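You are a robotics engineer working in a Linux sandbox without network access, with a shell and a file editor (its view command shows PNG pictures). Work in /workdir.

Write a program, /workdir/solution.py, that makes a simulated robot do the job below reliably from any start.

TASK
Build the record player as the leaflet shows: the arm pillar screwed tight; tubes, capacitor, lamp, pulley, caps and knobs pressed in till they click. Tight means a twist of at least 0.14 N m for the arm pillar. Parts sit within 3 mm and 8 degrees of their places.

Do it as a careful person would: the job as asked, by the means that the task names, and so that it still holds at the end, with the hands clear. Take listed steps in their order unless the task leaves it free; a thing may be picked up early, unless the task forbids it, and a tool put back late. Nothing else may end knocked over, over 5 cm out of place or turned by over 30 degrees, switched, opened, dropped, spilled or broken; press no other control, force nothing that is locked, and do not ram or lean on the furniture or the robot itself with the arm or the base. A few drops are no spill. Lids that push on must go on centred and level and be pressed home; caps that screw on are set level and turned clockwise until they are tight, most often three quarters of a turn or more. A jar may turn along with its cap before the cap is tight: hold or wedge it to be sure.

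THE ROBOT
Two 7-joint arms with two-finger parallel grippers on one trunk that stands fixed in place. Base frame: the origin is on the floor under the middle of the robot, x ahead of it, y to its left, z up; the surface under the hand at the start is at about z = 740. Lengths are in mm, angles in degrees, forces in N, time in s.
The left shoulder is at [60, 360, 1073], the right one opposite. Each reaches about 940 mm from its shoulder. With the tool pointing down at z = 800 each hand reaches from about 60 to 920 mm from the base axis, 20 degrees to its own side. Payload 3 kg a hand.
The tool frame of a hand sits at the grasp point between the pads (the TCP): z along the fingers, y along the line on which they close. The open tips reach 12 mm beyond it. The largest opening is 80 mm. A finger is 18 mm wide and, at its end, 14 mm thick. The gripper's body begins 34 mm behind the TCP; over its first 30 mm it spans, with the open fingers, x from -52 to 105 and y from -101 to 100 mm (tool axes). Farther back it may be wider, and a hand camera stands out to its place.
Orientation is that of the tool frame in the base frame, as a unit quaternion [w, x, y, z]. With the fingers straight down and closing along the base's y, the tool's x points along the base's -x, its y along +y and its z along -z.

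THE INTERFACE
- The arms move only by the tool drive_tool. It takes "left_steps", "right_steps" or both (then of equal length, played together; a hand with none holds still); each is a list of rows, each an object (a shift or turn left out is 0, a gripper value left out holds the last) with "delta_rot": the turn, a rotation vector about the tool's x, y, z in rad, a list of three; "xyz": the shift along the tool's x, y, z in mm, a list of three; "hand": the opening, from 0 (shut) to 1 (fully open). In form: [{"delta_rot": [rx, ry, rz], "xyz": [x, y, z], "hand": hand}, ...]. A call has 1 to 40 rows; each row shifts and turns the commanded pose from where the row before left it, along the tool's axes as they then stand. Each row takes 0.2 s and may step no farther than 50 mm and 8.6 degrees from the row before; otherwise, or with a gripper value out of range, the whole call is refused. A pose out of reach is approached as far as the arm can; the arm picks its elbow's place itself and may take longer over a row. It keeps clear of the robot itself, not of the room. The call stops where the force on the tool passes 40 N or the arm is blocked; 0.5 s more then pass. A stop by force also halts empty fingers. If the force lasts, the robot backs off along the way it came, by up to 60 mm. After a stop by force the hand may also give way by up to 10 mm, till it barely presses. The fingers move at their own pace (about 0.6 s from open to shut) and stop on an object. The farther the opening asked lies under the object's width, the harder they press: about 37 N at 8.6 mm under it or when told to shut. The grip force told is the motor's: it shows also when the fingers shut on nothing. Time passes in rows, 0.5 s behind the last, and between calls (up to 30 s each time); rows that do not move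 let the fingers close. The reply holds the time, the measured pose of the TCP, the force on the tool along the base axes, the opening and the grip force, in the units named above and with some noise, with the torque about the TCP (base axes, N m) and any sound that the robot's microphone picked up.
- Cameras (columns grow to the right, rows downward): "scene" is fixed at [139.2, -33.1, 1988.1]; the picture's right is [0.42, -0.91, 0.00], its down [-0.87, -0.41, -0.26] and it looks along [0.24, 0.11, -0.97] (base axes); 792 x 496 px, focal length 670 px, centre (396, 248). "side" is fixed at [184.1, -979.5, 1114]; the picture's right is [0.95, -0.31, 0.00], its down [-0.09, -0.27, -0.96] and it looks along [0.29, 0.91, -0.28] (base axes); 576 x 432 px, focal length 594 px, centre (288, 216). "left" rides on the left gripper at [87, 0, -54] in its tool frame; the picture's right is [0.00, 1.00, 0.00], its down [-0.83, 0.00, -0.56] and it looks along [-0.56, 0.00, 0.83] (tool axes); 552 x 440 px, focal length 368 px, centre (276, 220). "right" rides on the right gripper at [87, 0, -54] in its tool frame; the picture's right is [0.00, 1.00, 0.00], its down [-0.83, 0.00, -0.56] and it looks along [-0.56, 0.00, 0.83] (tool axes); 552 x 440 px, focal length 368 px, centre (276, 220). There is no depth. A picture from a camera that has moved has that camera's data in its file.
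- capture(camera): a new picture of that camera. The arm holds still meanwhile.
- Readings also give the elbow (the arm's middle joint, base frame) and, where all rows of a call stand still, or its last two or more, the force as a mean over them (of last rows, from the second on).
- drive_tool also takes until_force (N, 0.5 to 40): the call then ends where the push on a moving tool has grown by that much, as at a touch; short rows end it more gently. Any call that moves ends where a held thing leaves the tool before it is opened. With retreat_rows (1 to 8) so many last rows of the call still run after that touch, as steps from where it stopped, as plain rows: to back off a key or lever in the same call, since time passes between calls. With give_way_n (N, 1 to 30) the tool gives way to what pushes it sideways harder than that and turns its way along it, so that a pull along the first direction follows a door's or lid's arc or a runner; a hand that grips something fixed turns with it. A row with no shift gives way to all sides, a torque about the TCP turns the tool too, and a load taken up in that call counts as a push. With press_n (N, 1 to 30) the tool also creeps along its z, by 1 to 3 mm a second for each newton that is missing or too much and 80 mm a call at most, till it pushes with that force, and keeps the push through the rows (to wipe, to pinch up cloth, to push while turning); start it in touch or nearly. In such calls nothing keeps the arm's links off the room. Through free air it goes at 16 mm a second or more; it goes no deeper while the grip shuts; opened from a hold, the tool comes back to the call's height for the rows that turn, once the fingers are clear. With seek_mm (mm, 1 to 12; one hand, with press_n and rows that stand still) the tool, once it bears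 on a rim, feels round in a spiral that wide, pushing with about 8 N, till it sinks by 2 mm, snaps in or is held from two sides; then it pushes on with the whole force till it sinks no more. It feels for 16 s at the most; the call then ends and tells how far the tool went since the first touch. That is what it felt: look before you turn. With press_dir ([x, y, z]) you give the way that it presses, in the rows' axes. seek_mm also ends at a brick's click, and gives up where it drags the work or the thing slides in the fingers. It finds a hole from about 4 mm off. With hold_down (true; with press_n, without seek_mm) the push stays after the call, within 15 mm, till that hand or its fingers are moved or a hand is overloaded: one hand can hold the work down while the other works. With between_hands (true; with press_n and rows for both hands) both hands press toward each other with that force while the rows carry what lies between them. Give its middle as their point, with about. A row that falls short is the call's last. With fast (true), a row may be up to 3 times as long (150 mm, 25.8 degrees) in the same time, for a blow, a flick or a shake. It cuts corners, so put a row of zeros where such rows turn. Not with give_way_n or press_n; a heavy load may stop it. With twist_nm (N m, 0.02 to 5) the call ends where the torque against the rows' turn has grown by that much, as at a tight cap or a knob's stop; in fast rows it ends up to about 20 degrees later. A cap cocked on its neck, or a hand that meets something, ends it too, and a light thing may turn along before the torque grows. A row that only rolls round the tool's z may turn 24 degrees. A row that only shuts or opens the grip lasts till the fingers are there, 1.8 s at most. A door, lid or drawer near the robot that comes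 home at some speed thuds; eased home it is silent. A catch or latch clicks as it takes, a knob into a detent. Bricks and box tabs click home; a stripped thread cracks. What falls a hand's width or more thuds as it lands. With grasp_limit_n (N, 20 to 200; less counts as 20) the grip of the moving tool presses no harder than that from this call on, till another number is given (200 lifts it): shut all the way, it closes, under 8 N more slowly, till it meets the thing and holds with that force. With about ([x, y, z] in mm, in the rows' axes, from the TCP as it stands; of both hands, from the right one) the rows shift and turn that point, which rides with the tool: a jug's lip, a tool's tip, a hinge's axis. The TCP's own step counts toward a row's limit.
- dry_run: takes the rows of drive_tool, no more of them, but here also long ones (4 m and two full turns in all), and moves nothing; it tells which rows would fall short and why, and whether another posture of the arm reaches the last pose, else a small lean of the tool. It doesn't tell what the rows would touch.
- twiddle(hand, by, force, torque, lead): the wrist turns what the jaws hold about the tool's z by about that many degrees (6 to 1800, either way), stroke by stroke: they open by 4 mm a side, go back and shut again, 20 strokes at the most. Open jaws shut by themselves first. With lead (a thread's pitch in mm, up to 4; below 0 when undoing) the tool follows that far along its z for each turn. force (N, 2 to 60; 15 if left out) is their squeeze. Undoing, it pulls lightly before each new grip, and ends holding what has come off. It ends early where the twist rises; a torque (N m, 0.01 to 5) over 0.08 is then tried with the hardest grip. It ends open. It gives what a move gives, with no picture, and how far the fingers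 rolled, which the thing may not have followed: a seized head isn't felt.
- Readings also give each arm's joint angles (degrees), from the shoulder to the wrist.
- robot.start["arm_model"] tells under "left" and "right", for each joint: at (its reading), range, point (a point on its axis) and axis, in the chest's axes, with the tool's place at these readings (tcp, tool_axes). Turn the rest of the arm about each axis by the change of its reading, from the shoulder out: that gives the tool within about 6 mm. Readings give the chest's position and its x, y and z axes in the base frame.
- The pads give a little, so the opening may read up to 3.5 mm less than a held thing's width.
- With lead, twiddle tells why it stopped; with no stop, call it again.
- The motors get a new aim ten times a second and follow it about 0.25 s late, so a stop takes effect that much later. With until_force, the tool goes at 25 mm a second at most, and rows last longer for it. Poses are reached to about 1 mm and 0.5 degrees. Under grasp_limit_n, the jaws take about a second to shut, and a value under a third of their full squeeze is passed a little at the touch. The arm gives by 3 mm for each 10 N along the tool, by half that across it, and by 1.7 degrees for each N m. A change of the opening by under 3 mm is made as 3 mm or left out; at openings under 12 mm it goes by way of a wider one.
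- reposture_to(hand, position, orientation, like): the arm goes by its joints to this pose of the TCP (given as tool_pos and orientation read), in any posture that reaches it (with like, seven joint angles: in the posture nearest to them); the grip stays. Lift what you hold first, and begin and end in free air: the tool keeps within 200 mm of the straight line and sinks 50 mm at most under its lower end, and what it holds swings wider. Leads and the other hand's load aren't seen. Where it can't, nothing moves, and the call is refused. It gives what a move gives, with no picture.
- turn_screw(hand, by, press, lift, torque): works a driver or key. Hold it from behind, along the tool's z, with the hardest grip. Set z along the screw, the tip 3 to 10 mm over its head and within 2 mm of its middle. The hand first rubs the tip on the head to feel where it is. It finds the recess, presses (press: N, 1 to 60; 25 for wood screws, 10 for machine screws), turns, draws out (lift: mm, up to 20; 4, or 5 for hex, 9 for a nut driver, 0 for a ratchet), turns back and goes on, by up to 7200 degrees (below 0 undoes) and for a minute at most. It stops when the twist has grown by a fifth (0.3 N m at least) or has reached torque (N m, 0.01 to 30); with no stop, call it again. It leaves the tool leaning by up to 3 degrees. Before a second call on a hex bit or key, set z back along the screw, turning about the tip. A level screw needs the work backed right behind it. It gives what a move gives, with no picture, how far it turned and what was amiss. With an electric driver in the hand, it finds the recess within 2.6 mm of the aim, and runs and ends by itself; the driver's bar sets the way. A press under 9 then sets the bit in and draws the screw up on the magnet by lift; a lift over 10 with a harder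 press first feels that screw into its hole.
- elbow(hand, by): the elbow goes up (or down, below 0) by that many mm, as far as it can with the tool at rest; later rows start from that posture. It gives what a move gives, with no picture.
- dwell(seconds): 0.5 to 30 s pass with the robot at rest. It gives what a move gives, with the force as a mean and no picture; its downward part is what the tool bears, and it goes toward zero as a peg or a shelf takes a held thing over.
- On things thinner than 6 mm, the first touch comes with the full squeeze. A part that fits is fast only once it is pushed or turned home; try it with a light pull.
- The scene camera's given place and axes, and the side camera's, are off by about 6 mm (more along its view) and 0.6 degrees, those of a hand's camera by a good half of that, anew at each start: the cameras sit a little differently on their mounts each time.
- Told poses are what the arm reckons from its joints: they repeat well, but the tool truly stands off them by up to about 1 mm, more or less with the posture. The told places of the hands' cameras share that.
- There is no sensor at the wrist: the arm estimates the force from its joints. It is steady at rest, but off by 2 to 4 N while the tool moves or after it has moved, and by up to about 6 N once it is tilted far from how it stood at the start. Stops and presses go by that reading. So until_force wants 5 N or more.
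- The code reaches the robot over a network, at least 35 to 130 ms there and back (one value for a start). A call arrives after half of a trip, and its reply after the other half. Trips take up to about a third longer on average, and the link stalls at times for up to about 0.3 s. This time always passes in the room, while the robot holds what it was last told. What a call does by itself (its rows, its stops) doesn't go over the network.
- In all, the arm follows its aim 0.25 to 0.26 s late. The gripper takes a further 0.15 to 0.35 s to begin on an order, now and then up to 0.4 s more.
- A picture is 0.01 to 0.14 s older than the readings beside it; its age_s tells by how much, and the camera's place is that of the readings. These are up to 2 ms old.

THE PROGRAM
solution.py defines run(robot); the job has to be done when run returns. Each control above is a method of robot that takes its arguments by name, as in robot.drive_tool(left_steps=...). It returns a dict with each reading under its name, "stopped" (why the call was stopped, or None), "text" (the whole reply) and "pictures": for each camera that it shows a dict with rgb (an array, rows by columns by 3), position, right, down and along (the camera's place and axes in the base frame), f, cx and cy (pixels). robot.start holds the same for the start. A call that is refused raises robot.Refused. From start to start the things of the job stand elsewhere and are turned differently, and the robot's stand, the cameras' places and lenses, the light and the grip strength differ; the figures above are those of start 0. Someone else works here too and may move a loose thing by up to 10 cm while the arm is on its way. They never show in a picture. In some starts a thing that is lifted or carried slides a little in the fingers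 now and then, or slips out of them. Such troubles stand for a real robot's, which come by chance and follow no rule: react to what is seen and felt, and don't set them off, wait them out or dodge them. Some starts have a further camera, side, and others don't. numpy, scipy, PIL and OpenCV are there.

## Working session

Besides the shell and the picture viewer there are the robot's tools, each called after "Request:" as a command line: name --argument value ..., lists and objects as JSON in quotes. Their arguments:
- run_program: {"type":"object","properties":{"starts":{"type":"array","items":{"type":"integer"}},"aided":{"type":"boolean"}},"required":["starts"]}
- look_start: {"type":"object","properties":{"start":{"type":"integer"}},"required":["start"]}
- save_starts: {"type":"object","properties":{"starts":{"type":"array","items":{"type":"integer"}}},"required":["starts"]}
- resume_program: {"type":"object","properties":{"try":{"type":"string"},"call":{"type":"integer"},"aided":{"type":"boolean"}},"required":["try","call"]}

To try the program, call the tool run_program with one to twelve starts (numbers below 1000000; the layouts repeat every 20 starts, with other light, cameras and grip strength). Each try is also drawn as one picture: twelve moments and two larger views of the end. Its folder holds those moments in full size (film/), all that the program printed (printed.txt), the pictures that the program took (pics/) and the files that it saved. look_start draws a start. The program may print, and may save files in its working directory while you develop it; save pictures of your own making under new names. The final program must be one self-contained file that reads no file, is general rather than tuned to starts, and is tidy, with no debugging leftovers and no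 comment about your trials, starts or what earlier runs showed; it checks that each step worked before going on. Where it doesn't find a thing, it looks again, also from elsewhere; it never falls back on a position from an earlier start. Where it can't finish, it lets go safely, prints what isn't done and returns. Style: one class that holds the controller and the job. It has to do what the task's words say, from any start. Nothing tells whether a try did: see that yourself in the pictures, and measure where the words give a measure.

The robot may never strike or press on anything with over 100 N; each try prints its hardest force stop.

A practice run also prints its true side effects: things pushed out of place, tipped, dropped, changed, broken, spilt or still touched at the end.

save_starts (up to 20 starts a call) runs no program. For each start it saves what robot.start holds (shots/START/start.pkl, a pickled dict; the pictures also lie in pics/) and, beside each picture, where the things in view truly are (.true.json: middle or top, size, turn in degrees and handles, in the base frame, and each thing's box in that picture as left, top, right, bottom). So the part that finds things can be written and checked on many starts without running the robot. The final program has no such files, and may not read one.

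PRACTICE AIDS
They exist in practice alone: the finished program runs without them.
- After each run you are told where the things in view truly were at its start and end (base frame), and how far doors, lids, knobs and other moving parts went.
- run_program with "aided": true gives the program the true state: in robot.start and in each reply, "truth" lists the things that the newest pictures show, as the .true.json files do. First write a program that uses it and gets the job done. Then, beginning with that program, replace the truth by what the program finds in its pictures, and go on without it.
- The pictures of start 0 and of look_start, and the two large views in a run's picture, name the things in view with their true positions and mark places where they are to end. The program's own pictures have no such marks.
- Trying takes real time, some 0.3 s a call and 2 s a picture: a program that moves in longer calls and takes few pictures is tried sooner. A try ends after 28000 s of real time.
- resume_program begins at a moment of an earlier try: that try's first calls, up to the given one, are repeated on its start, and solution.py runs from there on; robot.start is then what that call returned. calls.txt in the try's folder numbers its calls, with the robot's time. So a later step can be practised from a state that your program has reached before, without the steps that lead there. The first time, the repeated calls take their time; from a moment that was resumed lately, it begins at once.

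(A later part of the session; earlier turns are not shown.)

```bash
cd /workdir; for f in src/50*.py src/60*.py src/70*.py; do echo "=== $f"; cat $f; done
```

```text
=== src/50_plan.py

    # ------------------------------------------------------------------ choosing grasps

    @cache
    def holds(self, name, from_below=False):
        """The ways to hold a kind of part, in groups of one orientation: the tool's poses in its frame."""
        model, groups = KINDS[name], []
        body = Record(shape=HAND, p=np.zeros(3), R=np.eye(3))
        surface = self.skin(model.shape[:3] if name == "platter" else model.shape, 3.0)
        pitches = range(95, 270, 5) if from_below else range(-10, 21, 5) if name == "platter" else range(-90, 91, 5)
        for grip in model.grips:
            fingers = Record(shape=mirrored(grip.width, FINGERTIP + STEM), p=np.zeros(3), R=np.eye(3))
            line = grip.at + np.outer(np.arange(grip.z0 + 0.25, grip.z1, 0.5), UP)
            heights = np.arange(grip.z0, grip.z1 + 9, 1.0 if grip.z1 - grip.z0 < 22 else 2.5) - 8 * from_below
            shifts = np.stack(np.meshgrid([0.0, -2.5, 2.5, -5.0, 5.0, -7.0, 7.0], 0.0, heights), -1).reshape(-1, 3)
            places = grip.at + shifts @ turn("z", grip.yaw).T
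            near = surface[np.linalg.norm(surface[:, :2] - grip.at[:2], axis=1) < 45]
            for pitch in pitches:
                R = turn("z", grip.yaw) @ turn("y", pitch) @ TOOL_DOWN
                local = (line - places[:, None]) @ R
                touch = (np.abs(local[..., 0]) < 8) & (local[..., 2] > -6) & (local[..., 2] < 11)
                length = touch.sum(1) / 2
                middle = (local * touch[..., None]).sum(1) / np.maximum(touch.sum(1), 1)[:, None]
                cost = grip.cost + 5 * np.exp(-(length - 4) / 2.5) + ((middle - [0, 0, 3]) ** 2).sum(1) / 40
                cost += np.abs(shifts[:, 0]) / 10 + places[:, 2] / 60 + min(abs(pitch - 4), 90) / 30
                good = np.flatnonzero(length >= 4)
                own = (near - places[good, None]) @ R
                good = good[(self.distance(own, [body], 5.0).min(1) > 4) & (self.distance(own, [fingers], 1.0).min(1) > -0.7)]
                if len(good):
                    groups.append(Record(R=R, p=places[good], cost=cost[good], width=grip.width, firm=grip.cost < SHAKY))
        return sorted(groups, key=lambda group: group.cost.min())

    def rough_holds(self, part):
        """Holds askew or by the ends, which do for shifting a round part that lies on its side."""
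        surface, groups = self.skin(part.shape, 2.0), []
        length, across = np.ptp(surface[:, 2]), np.ptp(surface[:, 0])
        for skew in range(15, 360, 15):
            R = turn("x", skew) @ turn("y", -90) @ TOOL_DOWN
            if length > 1.6 * across and 30 < min(skew % 180, -skew % 180) < 90:
                continue
            middle = np.mean(self.bounds(part.shape), 0)
            local = (surface - middle) @ R
            between = local[np.abs(local[:, 0]) < 11, 1]
            places = middle + R[:, 1] * (between.min() + between.max()) / 2 - np.outer(np.arange(0.0, 8.0), R[:, 2])
            cost = SHAKY + 3 * abs(math.sin(math.radians(2 * skew))) + np.arange(8) / 4
            if np.ptp(between) + 2 * GAP <= 80:
                groups.append(Record(R=R, p=places, cost=cost, width=np.ptp(between), firm=False))
        return groups

    @staticmethod
    def ways(part):
        """The orientations that come to the same for a resting part; on a free spot any heading will do."""
        symmetry, anyhow = KINDS[part.name].symmetry, getattr(part, "anyhow", False)
        headings = turn("z", np.arange(0, 360, 10.0)[:, None])
        if not symmetry and abs(part.R[2, 2]) > 0.9:
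            return part.R @ headings
        if symmetry:
            ways = part.R @ turn("z", np.arange(0, 360, 360 / symmetry)[:, None])
        else:
            level = unit(np.cross(UP, part.R[:, 2]))
            rolls = np.add.outer([0, 180], [0] if anyhow else [0, -6, 6, -12, 12, -18, 18]).reshape(-1, 1)
            ways = np.column_stack([np.cross(level, part.R[:, 2]), level, part.R[:, 2]]) @ turn("z", rolls)
        return (headings[::2, None] @ ways).reshape(-1, 3, 3) if anyhow else ways

    def relief(self, middle, things, half=260):
        """The height of everything round a point, a cell to the mm, widened by each of the margins."""
        eye = Record(p=np.r_[middle[:2], 1e5], R=np.diag([1.0, -1.0, -1.0]), f=1e5 - self.table, centre=np.full(2, half))
        pixels = np.stack(np.meshgrid(*[np.arange(2 * half + 1.0)] * 2), -1).reshape(-1, 2)
        depth = self.cast(eye, pixels, things)[0]
        heights = (eye.p[2] + depth * self.rays(eye, pixels)[:, 2]).reshape(2 * half + 1, -1).astype(np.float32)
        widened = {}
        for margin in (1, 2, 3, 5, 8, 12):
            disc = np.hypot(*np.mgrid[-margin:margin + 1, -margin:margin + 1]) <= margin + 0.5
            widened[margin] = cv2.dilate(heights, disc.astype(np.uint8))
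        return Record(middle=middle, half=half, heights=widened, top=heights.max())

    @staticmethod
    def headroom(relief, margin, points):
        """How far the lowest of each set of points stays above the widened relief."""
        column = np.clip(points[..., 0] - relief.middle[0] + relief.half + 0.5, 0, 2 * relief.half).astype(int)
        row = np.clip(relief.middle[1] - points[..., 1] + relief.half + 0.5, 0, 2 * relief.half).astype(int)
        return (points[..., 2] - relief.heights[margin][row, column]).min(-1)

    @cache
    def finger_skin(self, opening):
        return self.skin(mirrored(opening, FINGERTIP + STEM), 4.5)

    def crowding(self, relief, p, R, opening):
        """What it costs to bring the hand straight down to each of these places (inf where it would touch)."""
        cost = np.zeros(len(p))
        groups = [(self.hand_skin[::17], HAND_ROOM[:1]), (self.finger_skin(opening), FINGER_ROOM), (self.hand_skin, HAND_ROOM)]
        for points, levels in groups:
            points = points @ R.T
            points = points[points[:, 2] < relief.top + 12 - p[:, 2].min()]
            left = np.flatnonzero(np.isfinite(cost))
            if len(points) and len(left):
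                placed = (p[left, None] + points).astype(np.float32)
                for margin, room, price in levels:
                    cost[left[self.headroom(relief, margin, placed) < room]] += price
        return cost

    def stations(self, part, relief, hold, unseen):
        """For each way round of a resting part and each place of a hold: the cost of having the hand there."""
        costs = []
        for R in self.ways(part):
            p, tool = part.p + hold.p @ R.T, R @ hold.R
            cost = np.full(len(p), np.inf)
            if tool[2, 2] < -0.1 and abs(tool[2, 1]) < 0.35:
                cost = self.crowding(relief, p, tool, hold.width + 2 * GAP) + 10 * abs(tool[2, 1])
                if unseen and np.isfinite(cost).any():
                    eye = p + tool @ self.arms[0].camera.p + NEAR * UP
                    sight = eye[:, None] + np.linspace(0, 0.85, 25)[:, None] * (p - eye)[:, None]
                    cost += unseen * (self.headroom(relief, 2, sight) < 5)
            costs.append(cost)
        return np.array(costs)

    def plan(self, ends, holds, others, worst=np.inf, arms=None):
        """The cheapest way for one hand to hold a part in each of these poses in turn, or None."""
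        reliefs, best = [self.relief(end.p, others) for end in ends], None
        for hold in map(copy, holds):
            costs = []
            for end, relief in zip(ends, reliefs):
                hopeful = hold.cost + sum(cost.min(0) for cost in costs) < worst
                hold.p, hold.cost, costs = hold.p[hopeful], hold.cost[hopeful], [cost[:, hopeful] for cost in costs]
                if hopeful.any():
                    costs.append(self.stations(end, relief, hold, 2.0 * (end is not ends[-1])))
            if len(hold.p) and (hold.cost + sum(cost.min(0) for cost in costs)).min() < worst:
                for arm in arms or self.arms:
                    found = self.best_postures(arm, hold, ends, costs, others)
                    if found and found.cost < worst:
                        best, worst = found, found.cost
        if best:
            best.gaps = [self.widest_gap(best, end.p, way, relief) for end, way, relief in zip(ends, best.ways, reliefs)]
        return best

    def best_postures(self, arm, hold, ends, costs, others):
        """Adds the arm's part to the costs of a hold's stations, and picks the cheapest of them."""
        place, chosen = np.argmin(hold.cost + sum(cost.min(0) for cost in costs)), []
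        for end, cost in zip(ends, costs):
            ways = self.ways(end)
            free = np.flatnonzero(np.isfinite(cost).any(1))
            p, R = end.p + ways[free] @ hold.p[place], ways[free] @ hold.R
            q, strain = self.postures(arm, p, R)
            above, reached = self.inverse(arm, p + HOVER * UP, R, q, 10)
            gaps = np.minimum(self.arm_gaps(arm, q, others), self.arm_gaps(arm, above, others))
            strain += self.strain(arm, above) / 2 + np.where(reached & (gaps > 8), 3 * np.exp(-np.abs(gaps) / 15), np.inf)
            total = cost[free] + (strain + self.blame(arm, p, R))[:, None]
            chosen.append((total.min(0), ways[free][total.argmin(0)], above[total.argmin(0)]))
        total = hold.cost + sum(end[0] for end in chosen)
        place = total.argmin()
        if not np.isfinite(total[place]):
            return None
        return Record(arm=arm, cost=total[place], p=hold.p[place], R=hold.R, width=hold.width, firm=hold.firm, ends=ends,
                      ways=[end[1][place] for end in chosen], hovers=[end[2][place] for end in chosen])

    def blame(self, arm, p, R):
        """The further cost of poses of the tool like those in which something has gone wrong."""
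        return 3.0 * sum((np.linalg.norm(p - failure.p, axis=1) < 25) & ((R * failure.R).sum((1, 2)) > 2.85)
                         for failure in self.failures if failure.arm is arm)

    def widest_gap(self, plan, place, way, relief):
        """The most room beside each pad that brings the fingers no nearer to anything than is safe."""
        gaps = [min(gap, (80 - plan.width) / 2) for gap in (8.0, 6.0, 4.5, GAP)]
        costs = [self.crowding(relief, (place + way @ plan.p)[None], way @ plan.R, plan.width + 2 * gap)[0] for gap in gaps]
        return next(gap for gap, cost in zip(gaps, costs) if cost <= costs[-1] + 0.35 and cost < np.inf or gap == gaps[-1])

    def free_spots(self, part, near, others):
        """Open places on the table beside the chassis, the handiest first."""
        grid = np.stack(np.meshgrid(np.arange(-120, 121, 20), np.r_[-520:-279:20, 280:521:20], -DECK_HEIGHT), -1).reshape(-1, 3)
        spots = self.deck.p + grid @ self.deck.R.T
        room = self.distance(spots + 10 * UP, others, 250.0) - np.ptp(self.bounds(part.shape), axis=0).max() / 2
        merit = np.minimum(room, 100) - np.linalg.norm(spots - near, axis=1) / 20 - np.linalg.norm(grid - [-30, 0, 0], axis=1) / 30
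        chosen = []
        for spot in spots[room > 5][np.argsort(-merit[room > 5])]:
            if len(chosen) < 5 and all(np.linalg.norm(spot - other) > 100 for other in chosen):
                chosen.append(spot)
        return chosen

    def rests(self, part, near, others, poses):
        """The part in each of the resting poses on each free spot."""
        spots = self.free_spots(part, near, others)
        return [Record(name=part.name, shape=part.shape, p=spot + height * UP, R=R, anyhow=True, step=None)
                for R, height in poses for spot in spots]

    def plan_shift(self, part, rest, others, worst=np.inf):
        """A plan to bring a part to a free spot, by whatever hold."""
        holds = self.holds(part.name, part.R[2, 2] < -0.5)
        if not KINDS[part.name].symmetry and max(abs(part.R[2, 2]), abs(rest.R[2, 2])) < 0.9:
            holds = holds + self.rough_holds(part)
        return self.plan([part, rest], holds, others, worst)

    def plan_move(self, part, step):
        """A plan to the seat if there is a good one, else to a spot on the table from which it will go better."""
        others, goal = self.things(but=part), self.seat(step)
        goal.p = goal.p + step.short * UP
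        firm = [hold for hold in self.holds(part.name) if hold.firm]
        best = self.plan([part, goal], firm, others)
        worst = best.cost - RELAY if best else np.inf
        poses = [pose for pose in self.resting_poses(part.name) if pose[0][2, 2] > max(part.R[2, 2] - 0.2, -0.5)]
        for rest in self.rests(part, part.p, others, poses[:1] if best else poses) if worst > 4 else ():
            second = self.plan([rest, goal], firm, others, worst)
            if second:
                rest.R, rest.anyhow = second.ways[0], False
            if second or not best and rest.R[2, 2] > part.R[2, 2] + 0.5:
                first = self.plan_shift(part, rest, others, worst - second.cost + SHAKY if second else np.inf)
                if first:
                    first.then = second  #D
                    first.cost += RELAY + (second.cost if second else RELAY)
                    return first
        return best

    def plan_clearing(self, part):
        """A plan to take away the nearest loose neighbour of a part that the hand can't get at."""
        gaps = [(self.distance(self.middle(part)[None], [other], 200.0)[0], other) for other in self.loose if other is not part]
        for gap, other in sorted(gaps, key=lambda item: item[0]):
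            others = self.things(but=other)
            for rest in self.rests(other, other.p, others, self.resting_poses(other.name)[:1]) if gap < 130 else ():
                plan = np.linalg.norm(rest.p - part.p) > 170 and self.plan_shift(other, rest, others)
                if plan:
                    return plan
        return None

    def seat(self, step):
        """The pose in which a step's part is to end."""
        base = next(thing for thing in [self.deck] + self.built if thing.name == step.on)
        return Record(name=step.name, shape=KINDS[step.name].shape, p=base.p + base.R @ step.place,
                      R=base.R @ turn("z", step.yaw), base=base, step=step)
=== src/60_handle.py

    # ------------------------------------------------------------------ handling parts

    def recheck(self, arm, part):
        """Looks at a part from the hand that is about to take it, and sets its pose right."""
        self.pause(arm, 2)
        view = self.look(arm)
        self.balance(view, self.things())
        seen = self.polish([view], part, self.things(but=part))
        self.log('recheck', part.name, seen.sure, seen.p - part.p, np.degrees(rotvec(seen.R @ part.R.T))[2])  #D
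        if seen.sure < SURE / 2:
            self.loose = [other for other in self.loose if other is not part]
            raise Trouble(f"the {part.name} isn't where it was")
        moved = np.linalg.norm(seen.p - part.p) > 6 or np.trace(seen.R.T @ part.R) < 2.97
        part.p, part.R = seen.p, seen.R
        if moved:
            raise Trouble(f"the {part.name} lies differently from what was planned for")
        return part

    def pick(self, part, plan):
        arm, part.R = plan.arm, plan.ways[0]
        self.travel(arm, plan.hovers[0])
        self.set_opening(arm, plan.width + 2 * plan.gaps[0], grasp_limit_n=200)
        for _ in range(2):
            self.recheck(arm, part)
            p, R = part.p + part.R @ plan.p, part.R @ plan.R
            self.approach(arm, p + NEAR * UP, R)
        self.aim(arm, p + NEAR * UP, R)
        short = self.lower(arm, p, R)
        if short > 1.5:
            raise Trouble(f"the fingers met something beside the {part.name}")
        self.pause(arm, 2)
        self.log('at grasp', short, (arm.p - p) @ R)  #D
        load = Record(name=part.name, shape=part.shape, p=(part.p - arm.p) @ arm.R, R=plan.R.T)
        load.p[1] = (-plan.p @ plan.R)[1]
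        reply = self.drive(arm, [{"hand": 0.0}])
        self.log('grip', arm.width, plan.width, reply[arm.side + '_grasp_force'], arm.force)  #D
        if arm.width < plan.width - 5 if plan.firm else arm.width < 2:
            raise Trouble(f"the fingers missed the {part.name}")
        arm.load, load.width = load, arm.width
        self.loose = [other for other in self.loose if other is not part]
        self.rise(arm, HOVER)

    @staticmethod
    def carried(arm):
        """The load in the base frame."""
        return Record(name=arm.load.name, shape=arm.load.shape, p=arm.p + arm.R @ arm.load.p, R=arm.R @ arm.load.R)

    @staticmethod
    def carrying(arm, goal, height):
        """The tool's pose that has the load at a height above the goal."""
        R = goal.R @ arm.load.R.T
        return goal.p + height * UP - R @ arm.load.p, R

    def see_load(self, arm, view):
        """Measures how the part lies between the pads."""
        part = self.carried(arm)
        share = self.fit([view], part, self.things(), (2, 0.3, 1, 0.3, 3, 0.3), (10, 6, 4, 3, 2, 1.5), arm.R, arm.p)
        p, R = (part.p - arm.p) @ arm.R, arm.R.T @ part.R
        self.log('load', share, p - arm.load.p, np.degrees(rotvec(R @ arm.load.R.T)), arm.width)  #D
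        arm.load.p, arm.load.R = p, R

    def see_seat(self, arm, view, seat):
        """Measures where the seat lies for this hand in this posture."""
        base = copy(seat.base)
        others = self.things(but=seat.base) + ([self.carried(arm)] if arm.load else [])
        share = self.fit([view], base, others, (1, 1, 0.2, 0, 0, 0), (6, 4, 3, 2, 1.5))
        self.log('seat', share, base.p - seat.base.p)  #D
        if share > 0.4:
            seat.p = seat.p + base.p - seat.base.p

    def press(self, arm, force, calm, rows=10, **more):
        """Pushes straight down, yielding to what pushes the tool sideways more than it did in free air."""
        aside = (arm.force - calm) * [1, 1, 0]
        shift = unit(aside) * np.clip(0.15 * (np.linalg.norm(aside) - 3), 0, 1.5)
        steps = [{"xyz": (shift @ arm.R).tolist()}] + [{"xyz": [0, 0, 0]}] * (rows - 1)
        reply = self.drive(arm, steps, press_n=force, press_dir=(-arm.R[2]).tolist(), **more)
        self.note(arm, f'press {force}', reply)  #D

    def bear_down(self, arm, floor, clicks, calm, most=30):
        """Pushes ever harder till the part clicks, or the tool is down at the floor, or it sinks no more."""
        force = 12
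        for _ in range(14):
            before = arm.p[2]
            self.press(arm, force, calm)
            sunk = before - arm.p[2]
            if self.clicked() or arm.p[2] < floor - 3 * clicks + 0.8 or force >= most and sunk < 0.3:
                break
            if sunk < 5:
                force = min(force + 6, most)

    def clicked(self):
        return "snap" in self.heard

    def insert(self, plan, seat):
        arm, step, seat.R = plan.arm, seat.step, plan.ways[1]
        self.travel(arm, plan.hovers[1])
        self.pause(arm, 2)
        self.see_load(arm, self.look(arm))
        self.approach(arm, *self.carrying(arm, seat, step.lead + 10))
        self.pause(arm, 2)
        view = self.look(arm)
        self.see_load(arm, view)
        self.see_seat(arm, view, seat)
        self.aim(arm, *self.carrying(arm, seat, step.lead + 4))
        calm, self.heard = arm.force, ""
        self.focus = seat  #D
        for floor, stride in ((step.lead - 6, GENTLE), (5, CAUTIOUS), (-3, GENTLE)):
            floor = max(floor, step.short or -3)
            if self.carried(arm).p[2] - seat.p[2] > floor + 0.5:
                reply = self.glide(arm, *self.carrying(arm, seat, floor), stride, until_force=8)
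                self.note(arm, f'down {floor:.1f} {bool(reply["stopped"])}', reply)  #D
                if reply["stopped"]:
                    break
        if self.carried(arm).p[2] - seat.p[2] > step.lead - 2.5 and not step.short:
            self.press(arm, 12, arm.force, 1, seek_mm=3)
        if not step.short:
            self.bear_down(arm, self.carrying(arm, seat, 0)[0][2], step.clicks, calm, 12 if step.name == "arm pillar" else 30)
        self.look(arm)  #D
        self.release(arm, plan.gaps[1])
        self.pause(arm, 2)  #D
        self.look(arm)  #D

    def release(self, arm, gap):
        self.set_opening(arm, arm.load.width + 2 * gap + 1)
        arm.load = None
        self.rise(arm, HOVER)

    def put_down(self, plan):
        """Lays the load on a free spot of the table."""
        arm, rest = plan.arm, plan.goal
        rest.R = plan.ways[1]
        self.travel(arm, plan.hovers[1])
        self.approach(arm, *self.carrying(arm, rest, 12))
        self.lower(arm, *self.carrying(arm, rest, -0.5), 6)
        self.loose.append(self.carried(arm))
        self.loose[-1].p[2] = rest.p[2]
        self.release(arm, plan.gaps[1])

    def push_home(self, seat):
        """Presses on a part's top with the shut fingertips."""
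        top = seat.p + self.bounds(seat.shape)[1][2] * UP + FINGERTIP[0][2][1] * UP
        arm, q = self.top_down(top, 0.0, self.things())
        self.travel(arm, q)
        self.set_opening(arm, 0)
        R = arm.R
        self.approach(arm, top + (seat.step.short + 6) * UP, R)
        self.aim(arm, top + (seat.step.short + 6) * UP, R)
        calm, self.heard = arm.force, ""
        self.focus = Record(p=top)  #D
        short = self.lower(arm, top - 2 * UP, R)
        self.log('top', short, arm.p - top)  #D
        self.bear_down(arm, top[2], seat.step.clicks, calm)
        self.rise(arm, HOVER)

    def top_down(self, p, opening, others):
        """The arm and the posture above a point from which the upright hand best comes down on it."""
        relief, R = self.relief(p, others), turn("z", np.arange(0, 360, 10.0)[:, None]) @ TOOL_DOWN
        crowding = np.concatenate([self.crowding(relief, p[None], way, opening) for way in R])
        found = []
        for arm in self.arms:
            q, cost = self.postures(arm, np.tile(p, (len(R), 1)), R)
            above, reached = self.inverse(arm, np.tile(p + HOVER * UP, (len(R), 1)), R, q, 10)
            cost += crowding + self.strain(arm, above) + np.where(reached & (self.arm_gaps(arm, q, others) > 8), 0, np.inf)
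            found.append((cost.min(), arm, above[cost.argmin()]))
        cost, arm, q = min(found, key=lambda item: item[0])
        if not np.isfinite(cost):
            raise Trouble("the hand can't come down there")
        return arm, q

    def tighten(self, seat):
        """Turns the pillar down on its stud."""
        p = seat.p + 34 * UP
        arm, q = self.top_down(p, 38.0, self.things())
        self.travel(arm, q)
        self.set_opening(arm, 38)
        R = arm.R
        self.approach(arm, p + 45 * UP, R)
        self.pause(arm, 2)
        self.look(arm)  #D
        self.aim(arm, p + 45 * UP, R)
        self.lower(arm, p, R)
        for _ in range(2):
            reply = self.command("twiddle", hand=arm.side, by=900, force=30, torque=0.25, lead=1.25)
            self.focus = Record(p=p); self.note(arm, 'twiddle', reply)  #D
        self.rise(arm, HOVER)
=== src/70_job.py

    # ------------------------------------------------------------------ the job

    def install(self, step):
        for _ in range(4):
            seat = self.seat(step)
            parts = [part for part in self.loose if part.name == step.name]
            part = parts[0]
            plan = self.plan_move(part, seat)
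            if not plan:
                raise Trouble(f"there is no way to take the {step.name}")
            self.log('PLAN', step.name, plan.arm.side, plan.cost, 'pitch', np.degrees(np.arctan2(plan.R[2, 0], -plan.R[2, 2])), plan.p, plan.width, plan.gaps, 'seat' if plan.goal.step else 'relay')  #D
            self.pick(part, plan)
            if plan.goal.step:
                self.insert(plan, seat)
                if step.short:
                    self.push_home(seat)
                if step.name == "arm pillar":
                    self.tighten(seat)
                self.built.append(self.seat(step))
                return
            self.put_down(plan)
```

```bash
cd /workdir; for f in dev/vis.py dev/slidetest.py dev/fast.py dev/e5.py dev/e7.py dev/plantest.py dev/findtest.py dev/rechecktest.py dev/slides.py; do echo "=== $f"; cat $f; done
```

```text
=== dev/vis.py
import sys,glob,pickle,time,os
os.environ['OMP_NUM_THREADS']='1'; os.environ['OPENBLAS_NUM_THREADS']='1'
sys.path.insert(0,'/workdir/dev')
from PIL import Image
from show import grid
import build
_s=build.source(); exec(compile(_s,'/workdir/dev/_all.py','exec')); open('/workdir/dev/_all.py','w').write(_s) if os.environ.get('ALL','1')=='1' else 0
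np.set_printoptions(precision=2,suppress=True,linewidth=170)
TN={'output transformer':'transformer','platter bearing':'bearing','motor pulley':'pulley','amplifier tube':'tube','pilot lamp':'lamp'}
def shape_of(n): return DECK if n=='chassis' else LEAFLET if n=='leaflet' else KINDS[n].shape
def unpack(t): return t and Record(name=t['name'],p=t['p'].copy(),R=t['R'].copy(),shape=shape_of(t['name']))
def builder(run):
    f=run+'/start.pkl' if os.path.exists(run+'/start.pkl') else run
    return RecordPlayerBuilder(Record(start=pickle.load(open(f,'rb')),Refused=KeyError))
def load(b,run,nums=None,state=False):
    out=[]
    for f in sorted(glob.glob(run+'/shot_*.pkl')):
        n=int(os.path.basename(f).split('_')[1])
        if nums is not None and n not in nums: continue
        d=pickle.load(open(f,'rb')); arm=b.arms[d['cam']=='right']; arm.width=d['width']; arm.p,arm.R=d['tool']; arm.q=d['q']
        if state:
            arm.camera=Record(**d['camera']); b.table=d['table']; T=[unpack(t) for t in d['things']]
            b.deck=([t for t in T if t.name=='chassis']+[None])[0]; b.leaflet=([t for t in T if t.name=='leaflet']+[None])[0]
            b.loose=[t for t in T if t.name in KINDS]; arm.load=unpack(d['load'])
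        w=b.view_of(arm,d); w.tag=d['tag']; w.n=n; w.d=d; out.append(w)
    return out
def draw(b,w,things,others=[],s=2,crop=None,gamma=1):
    im=cv2.resize((255*(w.rgb/255)**gamma).astype('u1'),None,fx=s,fy=s,interpolation=cv2.INTER_CUBIC)
    allp=[]
    for t in things:
        e=b.edges(w,t,[o for o in things+others+[w.fingers] if o is not t])
        if not len(e.pixels): continue
        off,st=b.match(w,e,2); allp.append(e.pixels)
        for p,o,k in zip(e.pixels,off,st):
            cv2.circle(im,tuple(np.round(((p+.5)*s-.5)*16).astype(int)),14,(0,255,0) if abs(o)<1 and k>.08 else (255,0,0),-1,cv2.LINE_AA,4)
    if crop and allp:
        c=(np.vstack(allp).min(0)+np.vstack(allp).max(0))/2*s
        im=cv2.getRectSubPix(im,(crop,crop),(float(round(c[0])),float(round(c[1]))))
    return im
def save(ims,cols,name='a'): Image.fromarray(grid(ims,cols)).save(f'/workdir/view/{name}.png')
def adjust(b,x,prior,model,n_views,reaches=(4,3,2,2,1.5),verbose=True):
    """model(x,k)->(view,thing,others); x refined by edge matches"""
    x=np.array(x,float); x0=x.copy(); prior=np.array(prior,float)
    for reach in reaches:
        Js,rs,ws=[],[],[]
        for k in range(n_views):
            w,t,o=model(x,k); e=b.edges(w,t,o)
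            if not len(e.pixels): continue
            off,st=b.match(w,e,reach)
            eye=(w.p-t.p)@t.R; lo,hi=b.bounds(t.shape); step=3*np.linalg.norm(eye-(lo+hi)/2)/w.f
            n0=len(b.outline(t.shape,eye,step)[0])
            J=np.zeros((len(off),len(x)))
            for i in np.flatnonzero(prior>0):
                for h in(1e-4,-1e-4):
                    y=x.copy(); y[i]+=h; w2,t2,_=model(y,k)
                    if t2.shape is t.shape and (t2.p==t.p).all() and (t2.R==t.R).all() and (w2.p==w.p).all() and (w2.R==w.R).all(): break
                    L=b.outline(t2.shape,(w2.p-t2.p)@t2.R,step)[0]
                    if len(L)==n0:
                        J[:,i]=((b.project(w2,L[e.index]@t2.R.T+t2.p)-e.pixels)*e.normals).sum(1)/h; break
            Js.append(J*prior); rs.append(off); ws.append(np.clip((st-.05)/.25,0,1))
        J=np.vstack(Js); r=np.concatenate(rs); tr=np.concatenate(ws); d=np.zeros(len(x)); tot=np.where(prior>0,(x-x0)/np.maximum(prior,1e-9),0)
        for width in reach*np.array([1,.6,.4,.3,.3]):
            wt=tr/(1+((r-J@d)/width)**2)**2
            H=J.T@(J*wt[:,None])+np.eye(len(x)); d=np.linalg.solve(H,J.T@(wt*r)-tot)
        x+=d*prior
        res=r-J@d
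    if verbose: print('n',len(r),'rms',np.sqrt((wt*res**2).sum()/wt.sum()),'inl',np.mean((np.abs(res)<1)&(tr>0)))
    return x,np.sqrt(np.diag(np.linalg.inv(H)))*prior

def prepared(r):
    """builder with deck, calibration and leaflet from an e5-type run, and its scan views"""
    b=builder(r); W=load(b,r,range(19,35),True); c=r+'/cal.pkl'
    if not os.path.exists(c):
        b.log=lambda *a: None
        pickle.dump(b.find_leaflet(W+load(b,r,range(1,19))),open(c,'wb')); del b.log
    b.leaflet=pickle.load(open(c,'rb'))
    return b,W
=== dev/slidetest.py
from inhand import *
def slide(self, arm, view):
    part, others = self.carried(arm), self.things() + [view.fingers]
    slopes = [cv2.Sobel(cv2.GaussianBlur(view.rgb, (0, 0), 0.8), -1, *order, scale=0.25) / view.smooth for order in ((1, 0), (0, 1))]
    away = unit(arm.R @ ((part.p + part.R @ np.mean(self.bounds(part.shape),0) - view.p) @ arm.R * [1, 0, 1]))
    basis = np.array([away, 0.3 * np.cross(away, arm.R[:, 1])])
    def scores(shift, reach, grain):
        moved = copy(part); moved.p = part.p + shift
        edges = self.edges(view, moved, others, 5)
        grid = np.stack(np.meshgrid(np.arange(-reach, reach + .01, grain), np.arange(-reach, reach + .01, grain*0.3)/0.3, indexing='ij'), -1) @ basis
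        pixels = self.project(view, edges.points[:, None] + grid.reshape(-1, 3))
        gx, gy = (self.sample(s, pixels) for s in slopes)
        nx, ny = edges.normals.T[:, :, None, None]
        across, along = np.linalg.norm(gx*nx+gy*ny, axis=-1), np.linalg.norm(gy*nx-gx*ny, axis=-1)
        sc = (np.clip((across - along)/SAT, 0, 1)**POW * self.in_frame(view, pixels)).sum(0)/(len(pixels)+5)
        return sc.reshape(grid.shape[:2]), grid + shift
    sc, grid = scores(np.zeros(3), 13, 1.0)
    peaks = np.argwhere(sc == ndimage.maximum_filter(sc, (5, 9)))
    peaks = sorted(map(tuple, peaks), key=lambda c: -sc[c])[:5]
    found = []
    for start in [np.zeros(3)] + [grid[c] for c in peaks]:
        s, g = scores(start, 1.2, 0.4); c = np.unravel_index(s.argmax(), s.shape); found.append((s[c], g[c]))
    return found, basis
SAT=float(os.environ.get('SAT',.3)); POW=float(os.environ.get('POW',.7))
if __name__=='__main__':
  rng=np.random.default_rng(0); R={}
  for r in sys.argv[1:]:
    for nm,n in firsts(r):
      b=builder(r); w0,*rest=load(b,r,[n],True); true=copy(w0.arm.load)
      for k in (0,1):
        W=load(b,r,[n+k],True)
        if not W or not W[0].arm.load: continue
        w=W[0]; arm=w.arm
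        for mag in (0,4,9):
            a=rng.uniform(0,6.28); d=mag*np.array([np.cos(a),0,np.sin(a)]); arm.load=copy(true); arm.load.p=true.p-d
            F,basis=slide(b,arm,w); best=max(F,key=lambda f:f[0]); e=best[1]-arm.R@d
            rival=max([f[0] for f in F if np.linalg.norm(f[1]-best[1])>3]+[0])
            R.setdefault(nm,[]).append((mag,e@basis[0],e@basis[1]/.3,best[0],best[0]-F[0][0],best[0]-rival,n+k,int(r.split('start')[1])))
  for nm,v in R.items():
    v=np.array(v); print('%-14s n%3d along %5.1f +-%4.1f across %5.1f +-%4.1f score %.2f..%.2f margin min %.2f; gain at 0: max %.2f, at 4: min %.2f'%(nm,len(v),np.median(v[:,1]),np.median(np.abs(v[:,1]-np.median(v[:,1])))*1.5,np.median(v[:,2]),np.median(np.abs(v[:,2]-np.median(v[:,2])))*1.5,v[:,3].min(),v[:,3].max(),v[:,5].min(),v[v[:,0]==0,4].max(),v[v[:,0]==4,4].min()),
      [(int(x[7]),int(x[6]),int(x[0]),round(x[1],1),round(x[2],1)) for x in v.tolist() if np.hypot(x[1],x[2])>2][:6])
=== dev/fast.py
"""fast.py BODY.py STARTS...: writes solution.py that restores the survey's results instead of surveying"""
from plantest import *
import base64,zlib
D={}
for s in sys.argv[2:]:
    b=world(s); pack=lambda t:(t.name,t.p.tolist(),t.R.tolist())
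    D[tuple(np.round(b.robot.start['left_tool_pos'],-0)[:2].tolist())]=([(a.camera.p.tolist(),a.camera.R.tolist()) for a in b.arms],[pack(t) for t in b.things()])
open('/tmp/exp.py','w').write('KNOWN=%r\n'%D+'''
def restore(robot):
    b=RecordPlayerBuilder(robot)
    cams,T=KNOWN[min(KNOWN,key=lambda k:np.linalg.norm(np.array(k)-robot.start['left_tool_pos'][:2]))]
    for a,(p,R) in zip(b.arms,cams): a.camera=Record(p=np.array(p),R=np.array(R))
    T=[Record(name=n,p=np.array(p),R=np.array(R),shape=DECK if n=='chassis' else LEAFLET if n=='leaflet' else KINDS[n].shape) for n,p,R in T]
    b.deck,b.leaflet,b.loose=T[0],T[1],T[2:]; b.table=b.deck.p[2]-DECK_HEIGHT
    b.park()
    return b
'''+open(sys.argv[1]).read())
os.system('python /workdir/dev/build.py /tmp/exp.py')
=== dev/e5.py
def run(robot):
    import time,pickle
    t=time.time()
    b=RecordPlayerBuilder(robot)
    b.park()
    views=b.survey()
    b.deck=b.find_deck(views); b.leaflet=b.find_leaflet(views)
    b.calibrate()
    for v in views: b.mount(v)
    b.leaflet=b.find_leaflet(views)
    n=b.n_shots
    views=b.scan()
    b.log('deck',b.deck.p,np.degrees(rotvec(b.deck.R))[2],n,len(views),round(time.time()-t))
    b.park()
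    pickle.dump(robot.capture(camera='scene').get('truth'),open('truth.pkl','wb'))
=== dev/e7.py
def run(robot):
    import traceback,time
    b=restore(robot)
    for st in STEPS:
        try:
            t=time.process_time(); b.install(st); b.log('cpu',time.process_time()-t)
        except (Trouble,IndexError) as e:
            b.log('TROUBLE',st.name,e); print('TROUBLE',st.name,e)
            for arm in b.arms:
                if arm.p[2]<900: b.rise(arm,60)
            if any(a.load for a in b.arms) or st.name in('tone arm',): break
    if not any(a.load for a in b.arms):
        for yaw in (0,90,-90): b.look_at(b.deck.p+[0,0,20],300,yaw,34)
        b.park()
=== dev/plantest.py
from vis import *
P=pickle.load(open('dev/truths.pkl','rb'))
def world(s):
    r=(glob.glob(f'runs/009_start{s}')+glob.glob(f'runs/010_start{s}'))[0]; b,W=prepared(r); b.loose=pickle.load(open(r+'/loose.pkl','rb'))
    for p in b.loose: p.shape=KINDS[p.name].shape
    return b
if __name__=='__main__':
  for s in sys.argv[1:]:
    b=world(s); out=[]; t0=time.time()
    for st in STEPS:
        part=[p for p in b.loose if p.name==st.name][0]; seat=b.seat(st); t=time.time(); pl=b.plan_move(part,seat)
        say=lambda pl:'%s %.0f c%.1f h%.0f e%.0f w%.0f g%s'%(pl.arm.side[0],np.degrees(np.arctan2(pl.R[2,0],-pl.R[2,2])),pl.cost,pl.p[2],pl.p[0],pl.width,'/'.join('%g'%round(g) for g in pl.gaps))
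        if not pl: out.append(st.name+' NONE')
        elif not pl.goal.step: out.append('%s RELAY %s then %s (%.0fs)'%(st.name,say(pl),say(pl.then),time.time()-t))
        elif pl.cost>5.5 or len(sys.argv)==2: out.append('%s %s (%.0fs)'%(st.name,say(pl),time.time()-t))
        b.loose=[p for p in b.loose if p is not part]; b.built.append(seat)
    print(s,round(time.time()-t0),'s:','; '.join(out),flush=True)
=== dev/findtest.py
from vis import *
for s in sys.argv[1:]:
    t0=time.time(); r=(glob.glob(f'runs/009_start{s}')+glob.glob(f'runs/010_start{s}'))[0]; b,W=prepared(r); T=pickle.load(open('dev/truths.pkl','rb'))[int(s)%20].values()
    for w in W: b.balance(w,b.things())
    known=b.things(); C=[]
    for n in KINDS: C+=b.candidates(W,n,[b.usual_pose(n)],known)
    C.sort(key=lambda p:-p.sure); want={n:2 if n in('tube','control knob') else 1 for n in KINDS}; out=[]; nxt={}
    for p in C:
        if b.overlap(p,b.things()): continue
        if want[p.name]:
            b.loose.append(p); want[p.name]-=1
            tr=[t for t in T if TN.get(t['name'],t['name'])==p.name]
            lo,hi=b.bounds(p.shape); ctr=p.p+p.R@((lo+hi)/2)
            p.e=min([np.linalg.norm(ctr[:2]-t['centre'][:2]) for t in tr] or [-1])
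        else: nxt.setdefault(p.name,p)
    for p in b.loose:
        n=nxt.get(p.name); rival=max([q.sure for q in C if q.name!=p.name and b.overlap(q,[p])]+[0]); flip=max([q.sure for q in C if q.name==p.name and b.overlap(q,[p]) and np.trace(q.R.T@p.R)<0 and (KINDS[p.name].lies or p.name=='tone arm')]+[0])
        if p.sure<.5 or (p.e>2 and 'knob' not in p.name) or (n and n.sure>p.sure-.2) or rival>p.sure-.15 or flip>p.sure-.15:
            out.append('%s %.2f(%s e%.0f next %.2f rival %.2f flip %.2f)'%(p.name,p.sure,np.array(p.terms),p.e,n.sure if n else 0,rival,flip))
    print(s,round(time.time()-t0),'s',[n for n in want if want[n]],'\n   '+'\n   '.join(out),flush=True)
    pickle.dump(b.loose,open(r+'/loose.pkl','wb'))
    save([draw(b,w,b.things(),s=1) for w in W],4,f'f{s}')
=== dev/rechecktest.py
from vis import *
R={}
for r in sys.argv[1:]:
    for f in sorted(glob.glob(r+'/shot_*recheck*.pkl')):
        n=int(os.path.basename(f).split('_')[1]); b=builder(r); w=load(b,r,[n],True)[0]
        k=w.d['built']; L=b.loose[:len(b.loose)-k]
        part=min(L,key=lambda p:np.linalg.norm((p.p+p.R@np.mean(b.bounds(p.shape),0)-w.arm.p)[:2])*(0.3 if p.name=='tone arm' else 1)); o=b.things(but=part)
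        near=w.arm.p[2]-b.table<80
        b.balance(w,o); sh=b.showing; b.showing=lambda v,p,o,least=.15:sh(v,p,o,.15)
        s=b.polish([w],part,o); gone=[]
        for d in ([45,0,0],[0,45,0],[0,-45,0]):
            g=copy(part); g.p=part.p+(w.R@np.array([d[1],d[0],0]))*[1,1,0]*(2 if part.name=='platter' else 1)
            if not b.overlap(g,b.things()): gone.append(b.polish([w],g,b.things()).sure)
        R.setdefault((part.name,near),[]).append((s.sure,max(gone+[0]),r[-2:],n,np.round(getattr(s,'terms',0),2)))
for k,v in sorted(R.items()):
    print(k,' '.join('%.2f'%x[0] for x in v),'| gone',' '.join('%.2f'%x[1] for x in v),[x[2:] for x in v if x[0]<.4])
=== dev/slides.py
"""slides.py RUN...: true in-hand pose of loads against the program's belief"""
from vis import *
SIZE={}
for r in sys.argv[1:]:
    print(r)
    for f in sorted(glob.glob(r+'/shot_*.pkl')):
        d=pickle.load(open(f,'rb'))
        if not d['load'] or not d['truth']: continue
        L=d['load']; p,R=d['tool']; c=p+R@L['p']; Rl=R@L['R']
        T=[t for t in d['truth'] if TN.get(t['name'],t['name'])==L['name']]
        if not T: continue
        t=min(T,key=lambda t:np.linalg.norm(np.array(t['centre'])-c))
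        h=max(t['size']) if KINDS[L['name']].lies else t['size'][2]
        lo,hi=RecordPlayerBuilder.bounds(KINDS[L['name']].shape)
        mid=c+Rl@((lo+hi)/2)
        print(os.path.basename(f)[5:8],L['name'],'err',np.round((np.array(t['centre'])-mid)@R,1),'tilt',t['tilt'],'believed',round(np.degrees(np.arccos(min(1,Rl[2,2]))),1),t['size'],'w',d['width'])
```

```bash
cd /workdir; ls runs; cut -c1-230 runs/018_start7/log.txt | head -220
```

```text
002_start0
003_start0
004_start0
005_start0
006_start0
006_start1
006_start2
006_start3
006_start4
006_start5
006_start6
006_start7
006_start8
006_start9
007_start0
008_start0
008_start1
008_start10
008_start2
008_start3
008_start4
008_start5
008_start6
008_start7
008_start8
008_start9
009_start0
009_start1
009_start2
009_start3
009_start4
009_start5
009_start6
009_start7
009_start8
009_start9
010_start10
010_start11
010_start12
010_start13
010_start14
010_start15
010_start16
010_start17
010_start18
010_start19
011_start2
012_start2
013_start7
014_start10
014_start7
014_start8
015_start10
016_start10
017_start10
018_start15
018_start16
018_start7
018_start8
019_start8
[0] PLAN bearing left 3.31 pitch 40.0 [ 2.5  0.  19. ] 22 [8.0, 8.0] seat
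[1] recheck bearing 0.58 [-0.  -0.3  0. ] 0.0
[2] recheck bearing 0.49 [ 0.9 -0.4  0. ] 0.0
[2] at grasp 0.0 [ 0.   0.9 -0. ]
[2] grip 20.4 22 34.3 [-1.5  0.2  2.2]
[3] load 0.72 [-3.1  0.   0.3] [-0.  -9.9 -0. ] 20.0
[4] load 0.67 [0.2 0.  0.3] [-0.   0.6 -0. ] 20.0
[4] seat 0.98 [ 0.4 -0.1  0. ]
[4]     down 51.5 True [-0.  -0.1 53.9] F [-2.3 -0.7  3.1] w 20.0 left joints allow a turn about the tool's z of: [250.0, -170.0]
[4]     press 12 [ 1.4 -1.2 52.6] F [-1.2 -2.1  5.5] w 20.0 left joints allow a turn about the tool's z of: [250.0, -170.0]
[4]     press 18 [ 1.9 -2.2 47.8] F [ 0.3 -2.4 16.1] w 20.0 left joints allow a turn about the tool's z of: [250.0, -160.0]
[4]     press 24 [ 1.9 -2.2 42.4] F [-0.2 -1.2 23.6] w 20.0 left joints allow a turn about the tool's z of: [250.0, -160.0]
[4]     press 24 [ 1.9 -2.2 42.3] F [-0.1 -1.3 23.2] w 20.0 left joints allow a turn about the tool's z of: [250.0, -160.0]
[4]     press 30 [ 2.  -2.2 42. ] F [-2.3  0.4 29.4] w 20.0 left joints allow a turn about the tool's z of: [250.0, -160.0]
[6] cpu 9.08
[6] PLAN pulley right 1.73 pitch 20.0 [ 2.5  0.  16. ] 15.8 [8.0, 6.0] seat
[7] recheck pulley 0.72 [-1.   0.6  0. ] 0.0
[8] recheck pulley 0.68 [-0.1 -0.1  0. ] 0.0
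[8] at grasp 0.0 [ 0.4 -0.7 -0.1]
[8] grip 15.0 15.8 34.5 [ 0.3 -1.3  3. ]
[9] load 0.94 [ 0.1  0.  -0.3] [-0.1 -1.1 -0. ] 15.0
[10] load 0.96 [-0.5 -0.   0.5] [-0.1  0.1 -0. ] 15.0
[10] seat 0.52 [-0.1 -0.  -0. ]
[10]     down 9.0 False [-0.   0.1  8.7] F [ 1.9  1.2 -0.3] w 15.0 right joints allow a turn about the tool's z of: [100.0, -280.0]
[10]     down 5.0 False [0.1 0.2 5.5] F [ 1.4 -0.9  1.9] w 15.0 right joints allow a turn about the tool's z of: [100.0, -280.0]
[10]     down -3.0 True [ 0.1 -0.1  0.8] F [1.2 0.1 3.6] w 15.0 right joints allow a turn about the tool's z of: [100.0, -280.0]
[10]     press 12 [0.6 0.3 0.6] F [-0.1 -1.2 13.2] w 15.0 right joints allow a turn about the tool's z of: [100.0, -280.0]
[10]     press 18 [0.9 0.5 0.6] F [ 0.1 -1.3 17.8] w 15.0 right joints allow a turn about the tool's z of: [100.0, -280.0]
[10]     press 24 [ 0.6  0.3 -0.4] F [-4.3 -3.6 24.1] w 14.8 right joints allow a turn about the tool's z of: [100.0, -280.0] heard: snap
[12] cpu 2.06
[12] PLAN idler wheel right 2.6 pitch 5.0 [ 0.  0. 14.] 41.2 [8.0, 8.0] seat
[13] recheck idler wheel 0.8 [-0.8  0.4  0. ] 0.0
[14] recheck idler wheel 0.87 [0.  0.6 0. ] 0.0
[14] at grasp 0.0 [0.  0.6 0.5]
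[14] grip 40.0 41.2 34.2 [-0.2 -0.8  1.8]
[15] load 0.83 [-0.5 -0.   0.1] [ 0.1 -0.9  0. ] 40.0
[16] load 0.9 [ 0.1  0.  -0. ] [-0.   0.1 -0. ] 40.0
[16] seat 0.81 [-0.1  0.1  0.1]
[16]     down 10.7 False [ 0.6  0.2 10.6] F [-0.7  0.1  2.8] w 40.0 right joints allow a turn about the tool's z of: [160.0, -240.0]
[16]     down 5.0 False [0.5 0.5 6.1] F [ 1.2 -0.6  3.2] w 40.0 right joints allow a turn about the tool's z of: [160.0, -240.0]
[16]     down -3.0 True [0.2 0.5 0.3] F [4.5 2.9 1.7] w 40.0 right joints allow a turn about the tool's z of: [160.0, -240.0]
[16]     press 12 [0.2 0.5 0.3] F [-0.1 -0.8 13.8] w 40.0 right joints allow a turn about the tool's z of: [160.0, -240.0]
[18] cpu 2.42
[18] PLAN platter left 1.12 pitch 10.0 [ 0.  0. 33.] 37.8 [8.0, 8.0] seat
[19] recheck platter 0.43 [ 0.2 -1.1  0. ] -0.0
[20] recheck platter 0.38 [-0.1 -0.   0. ] 0.0
[20] at grasp 0.0 [-0.3  0.1  0.1]
[20] grip 37.0 37.8 33.9 [-2.5  0.1  2.2]
[21] load 0.92 [ 0.7 -0.  -2.2] [ 0.  -0.4  0. ] 36.8
[22] load 0.92 [-0.  0.  0.] [ 0. -0.  0.] 36.8
[22] seat 0.94 [ 0.1 -0.3  0.1]
[22]     down 46.5 False [ 0.7  0.1 48. ] F [-2.9  1.5  4.3] w 36.8 left joints allow a turn about the tool's z of: [200.0, -130.0]
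[22]     down 5.0 True [ 0.2  0.4 47.2] F [-2.   0.  -2.4] w 36.8 left joints allow a turn about the tool's z of: [200.0, -130.0]
[22]     press 12 [ 0.9  0.2 46. ] F [-3.1  1.9  8.6] w 36.8 left joints allow a turn about the tool's z of: [230.0, -130.0]
[22]     press 18 [ 1.6 -0.4 45.5] F [-0.8  3.  11.9] w 36.8 left joints allow a turn about the tool's z of: [230.0, -130.0]
[22]     press 24 [ 1.5 -0.5 42. ] F [-2.3  5.3 18.3] w 36.8 left joints allow a turn about the tool's z of: [230.0, -130.0]
[22]     press 30 [ 1.6 -0.5 35.3] F [-4.7  6.8 25. ] w 36.8 left joints allow a turn about the tool's z of: [230.0, -130.0]
[22]     press 30 [ 1.5 -0.4 35.2] F [-5.4  3.8 26.9] w 36.8 left joints allow a turn about the tool's z of: [230.0, -130.0]
[24] cpu 5.03
[24] PLAN spindle cap left 1.98 pitch 20.0 [ 0.  0. 16.] 32.2 [8.0, 8.0] seat
[25] recheck spindle cap 0.83 [-0.   0.1  0. ] -0.0
[26] recheck spindle cap 0.69 [0.1 0.3 0. ] 0.0
[26] at grasp 0.0 [ 0.5 -0.2  0.1]
[26] grip 31.1 32.2 33.9 [-1.1  1.1  2.3]
[27] load 0.9 [-1.9  0.   0.6] [-0.  -0.7 -0. ] 31.1
[27] TROUBLE spindle cap the hand met something on its way down
```

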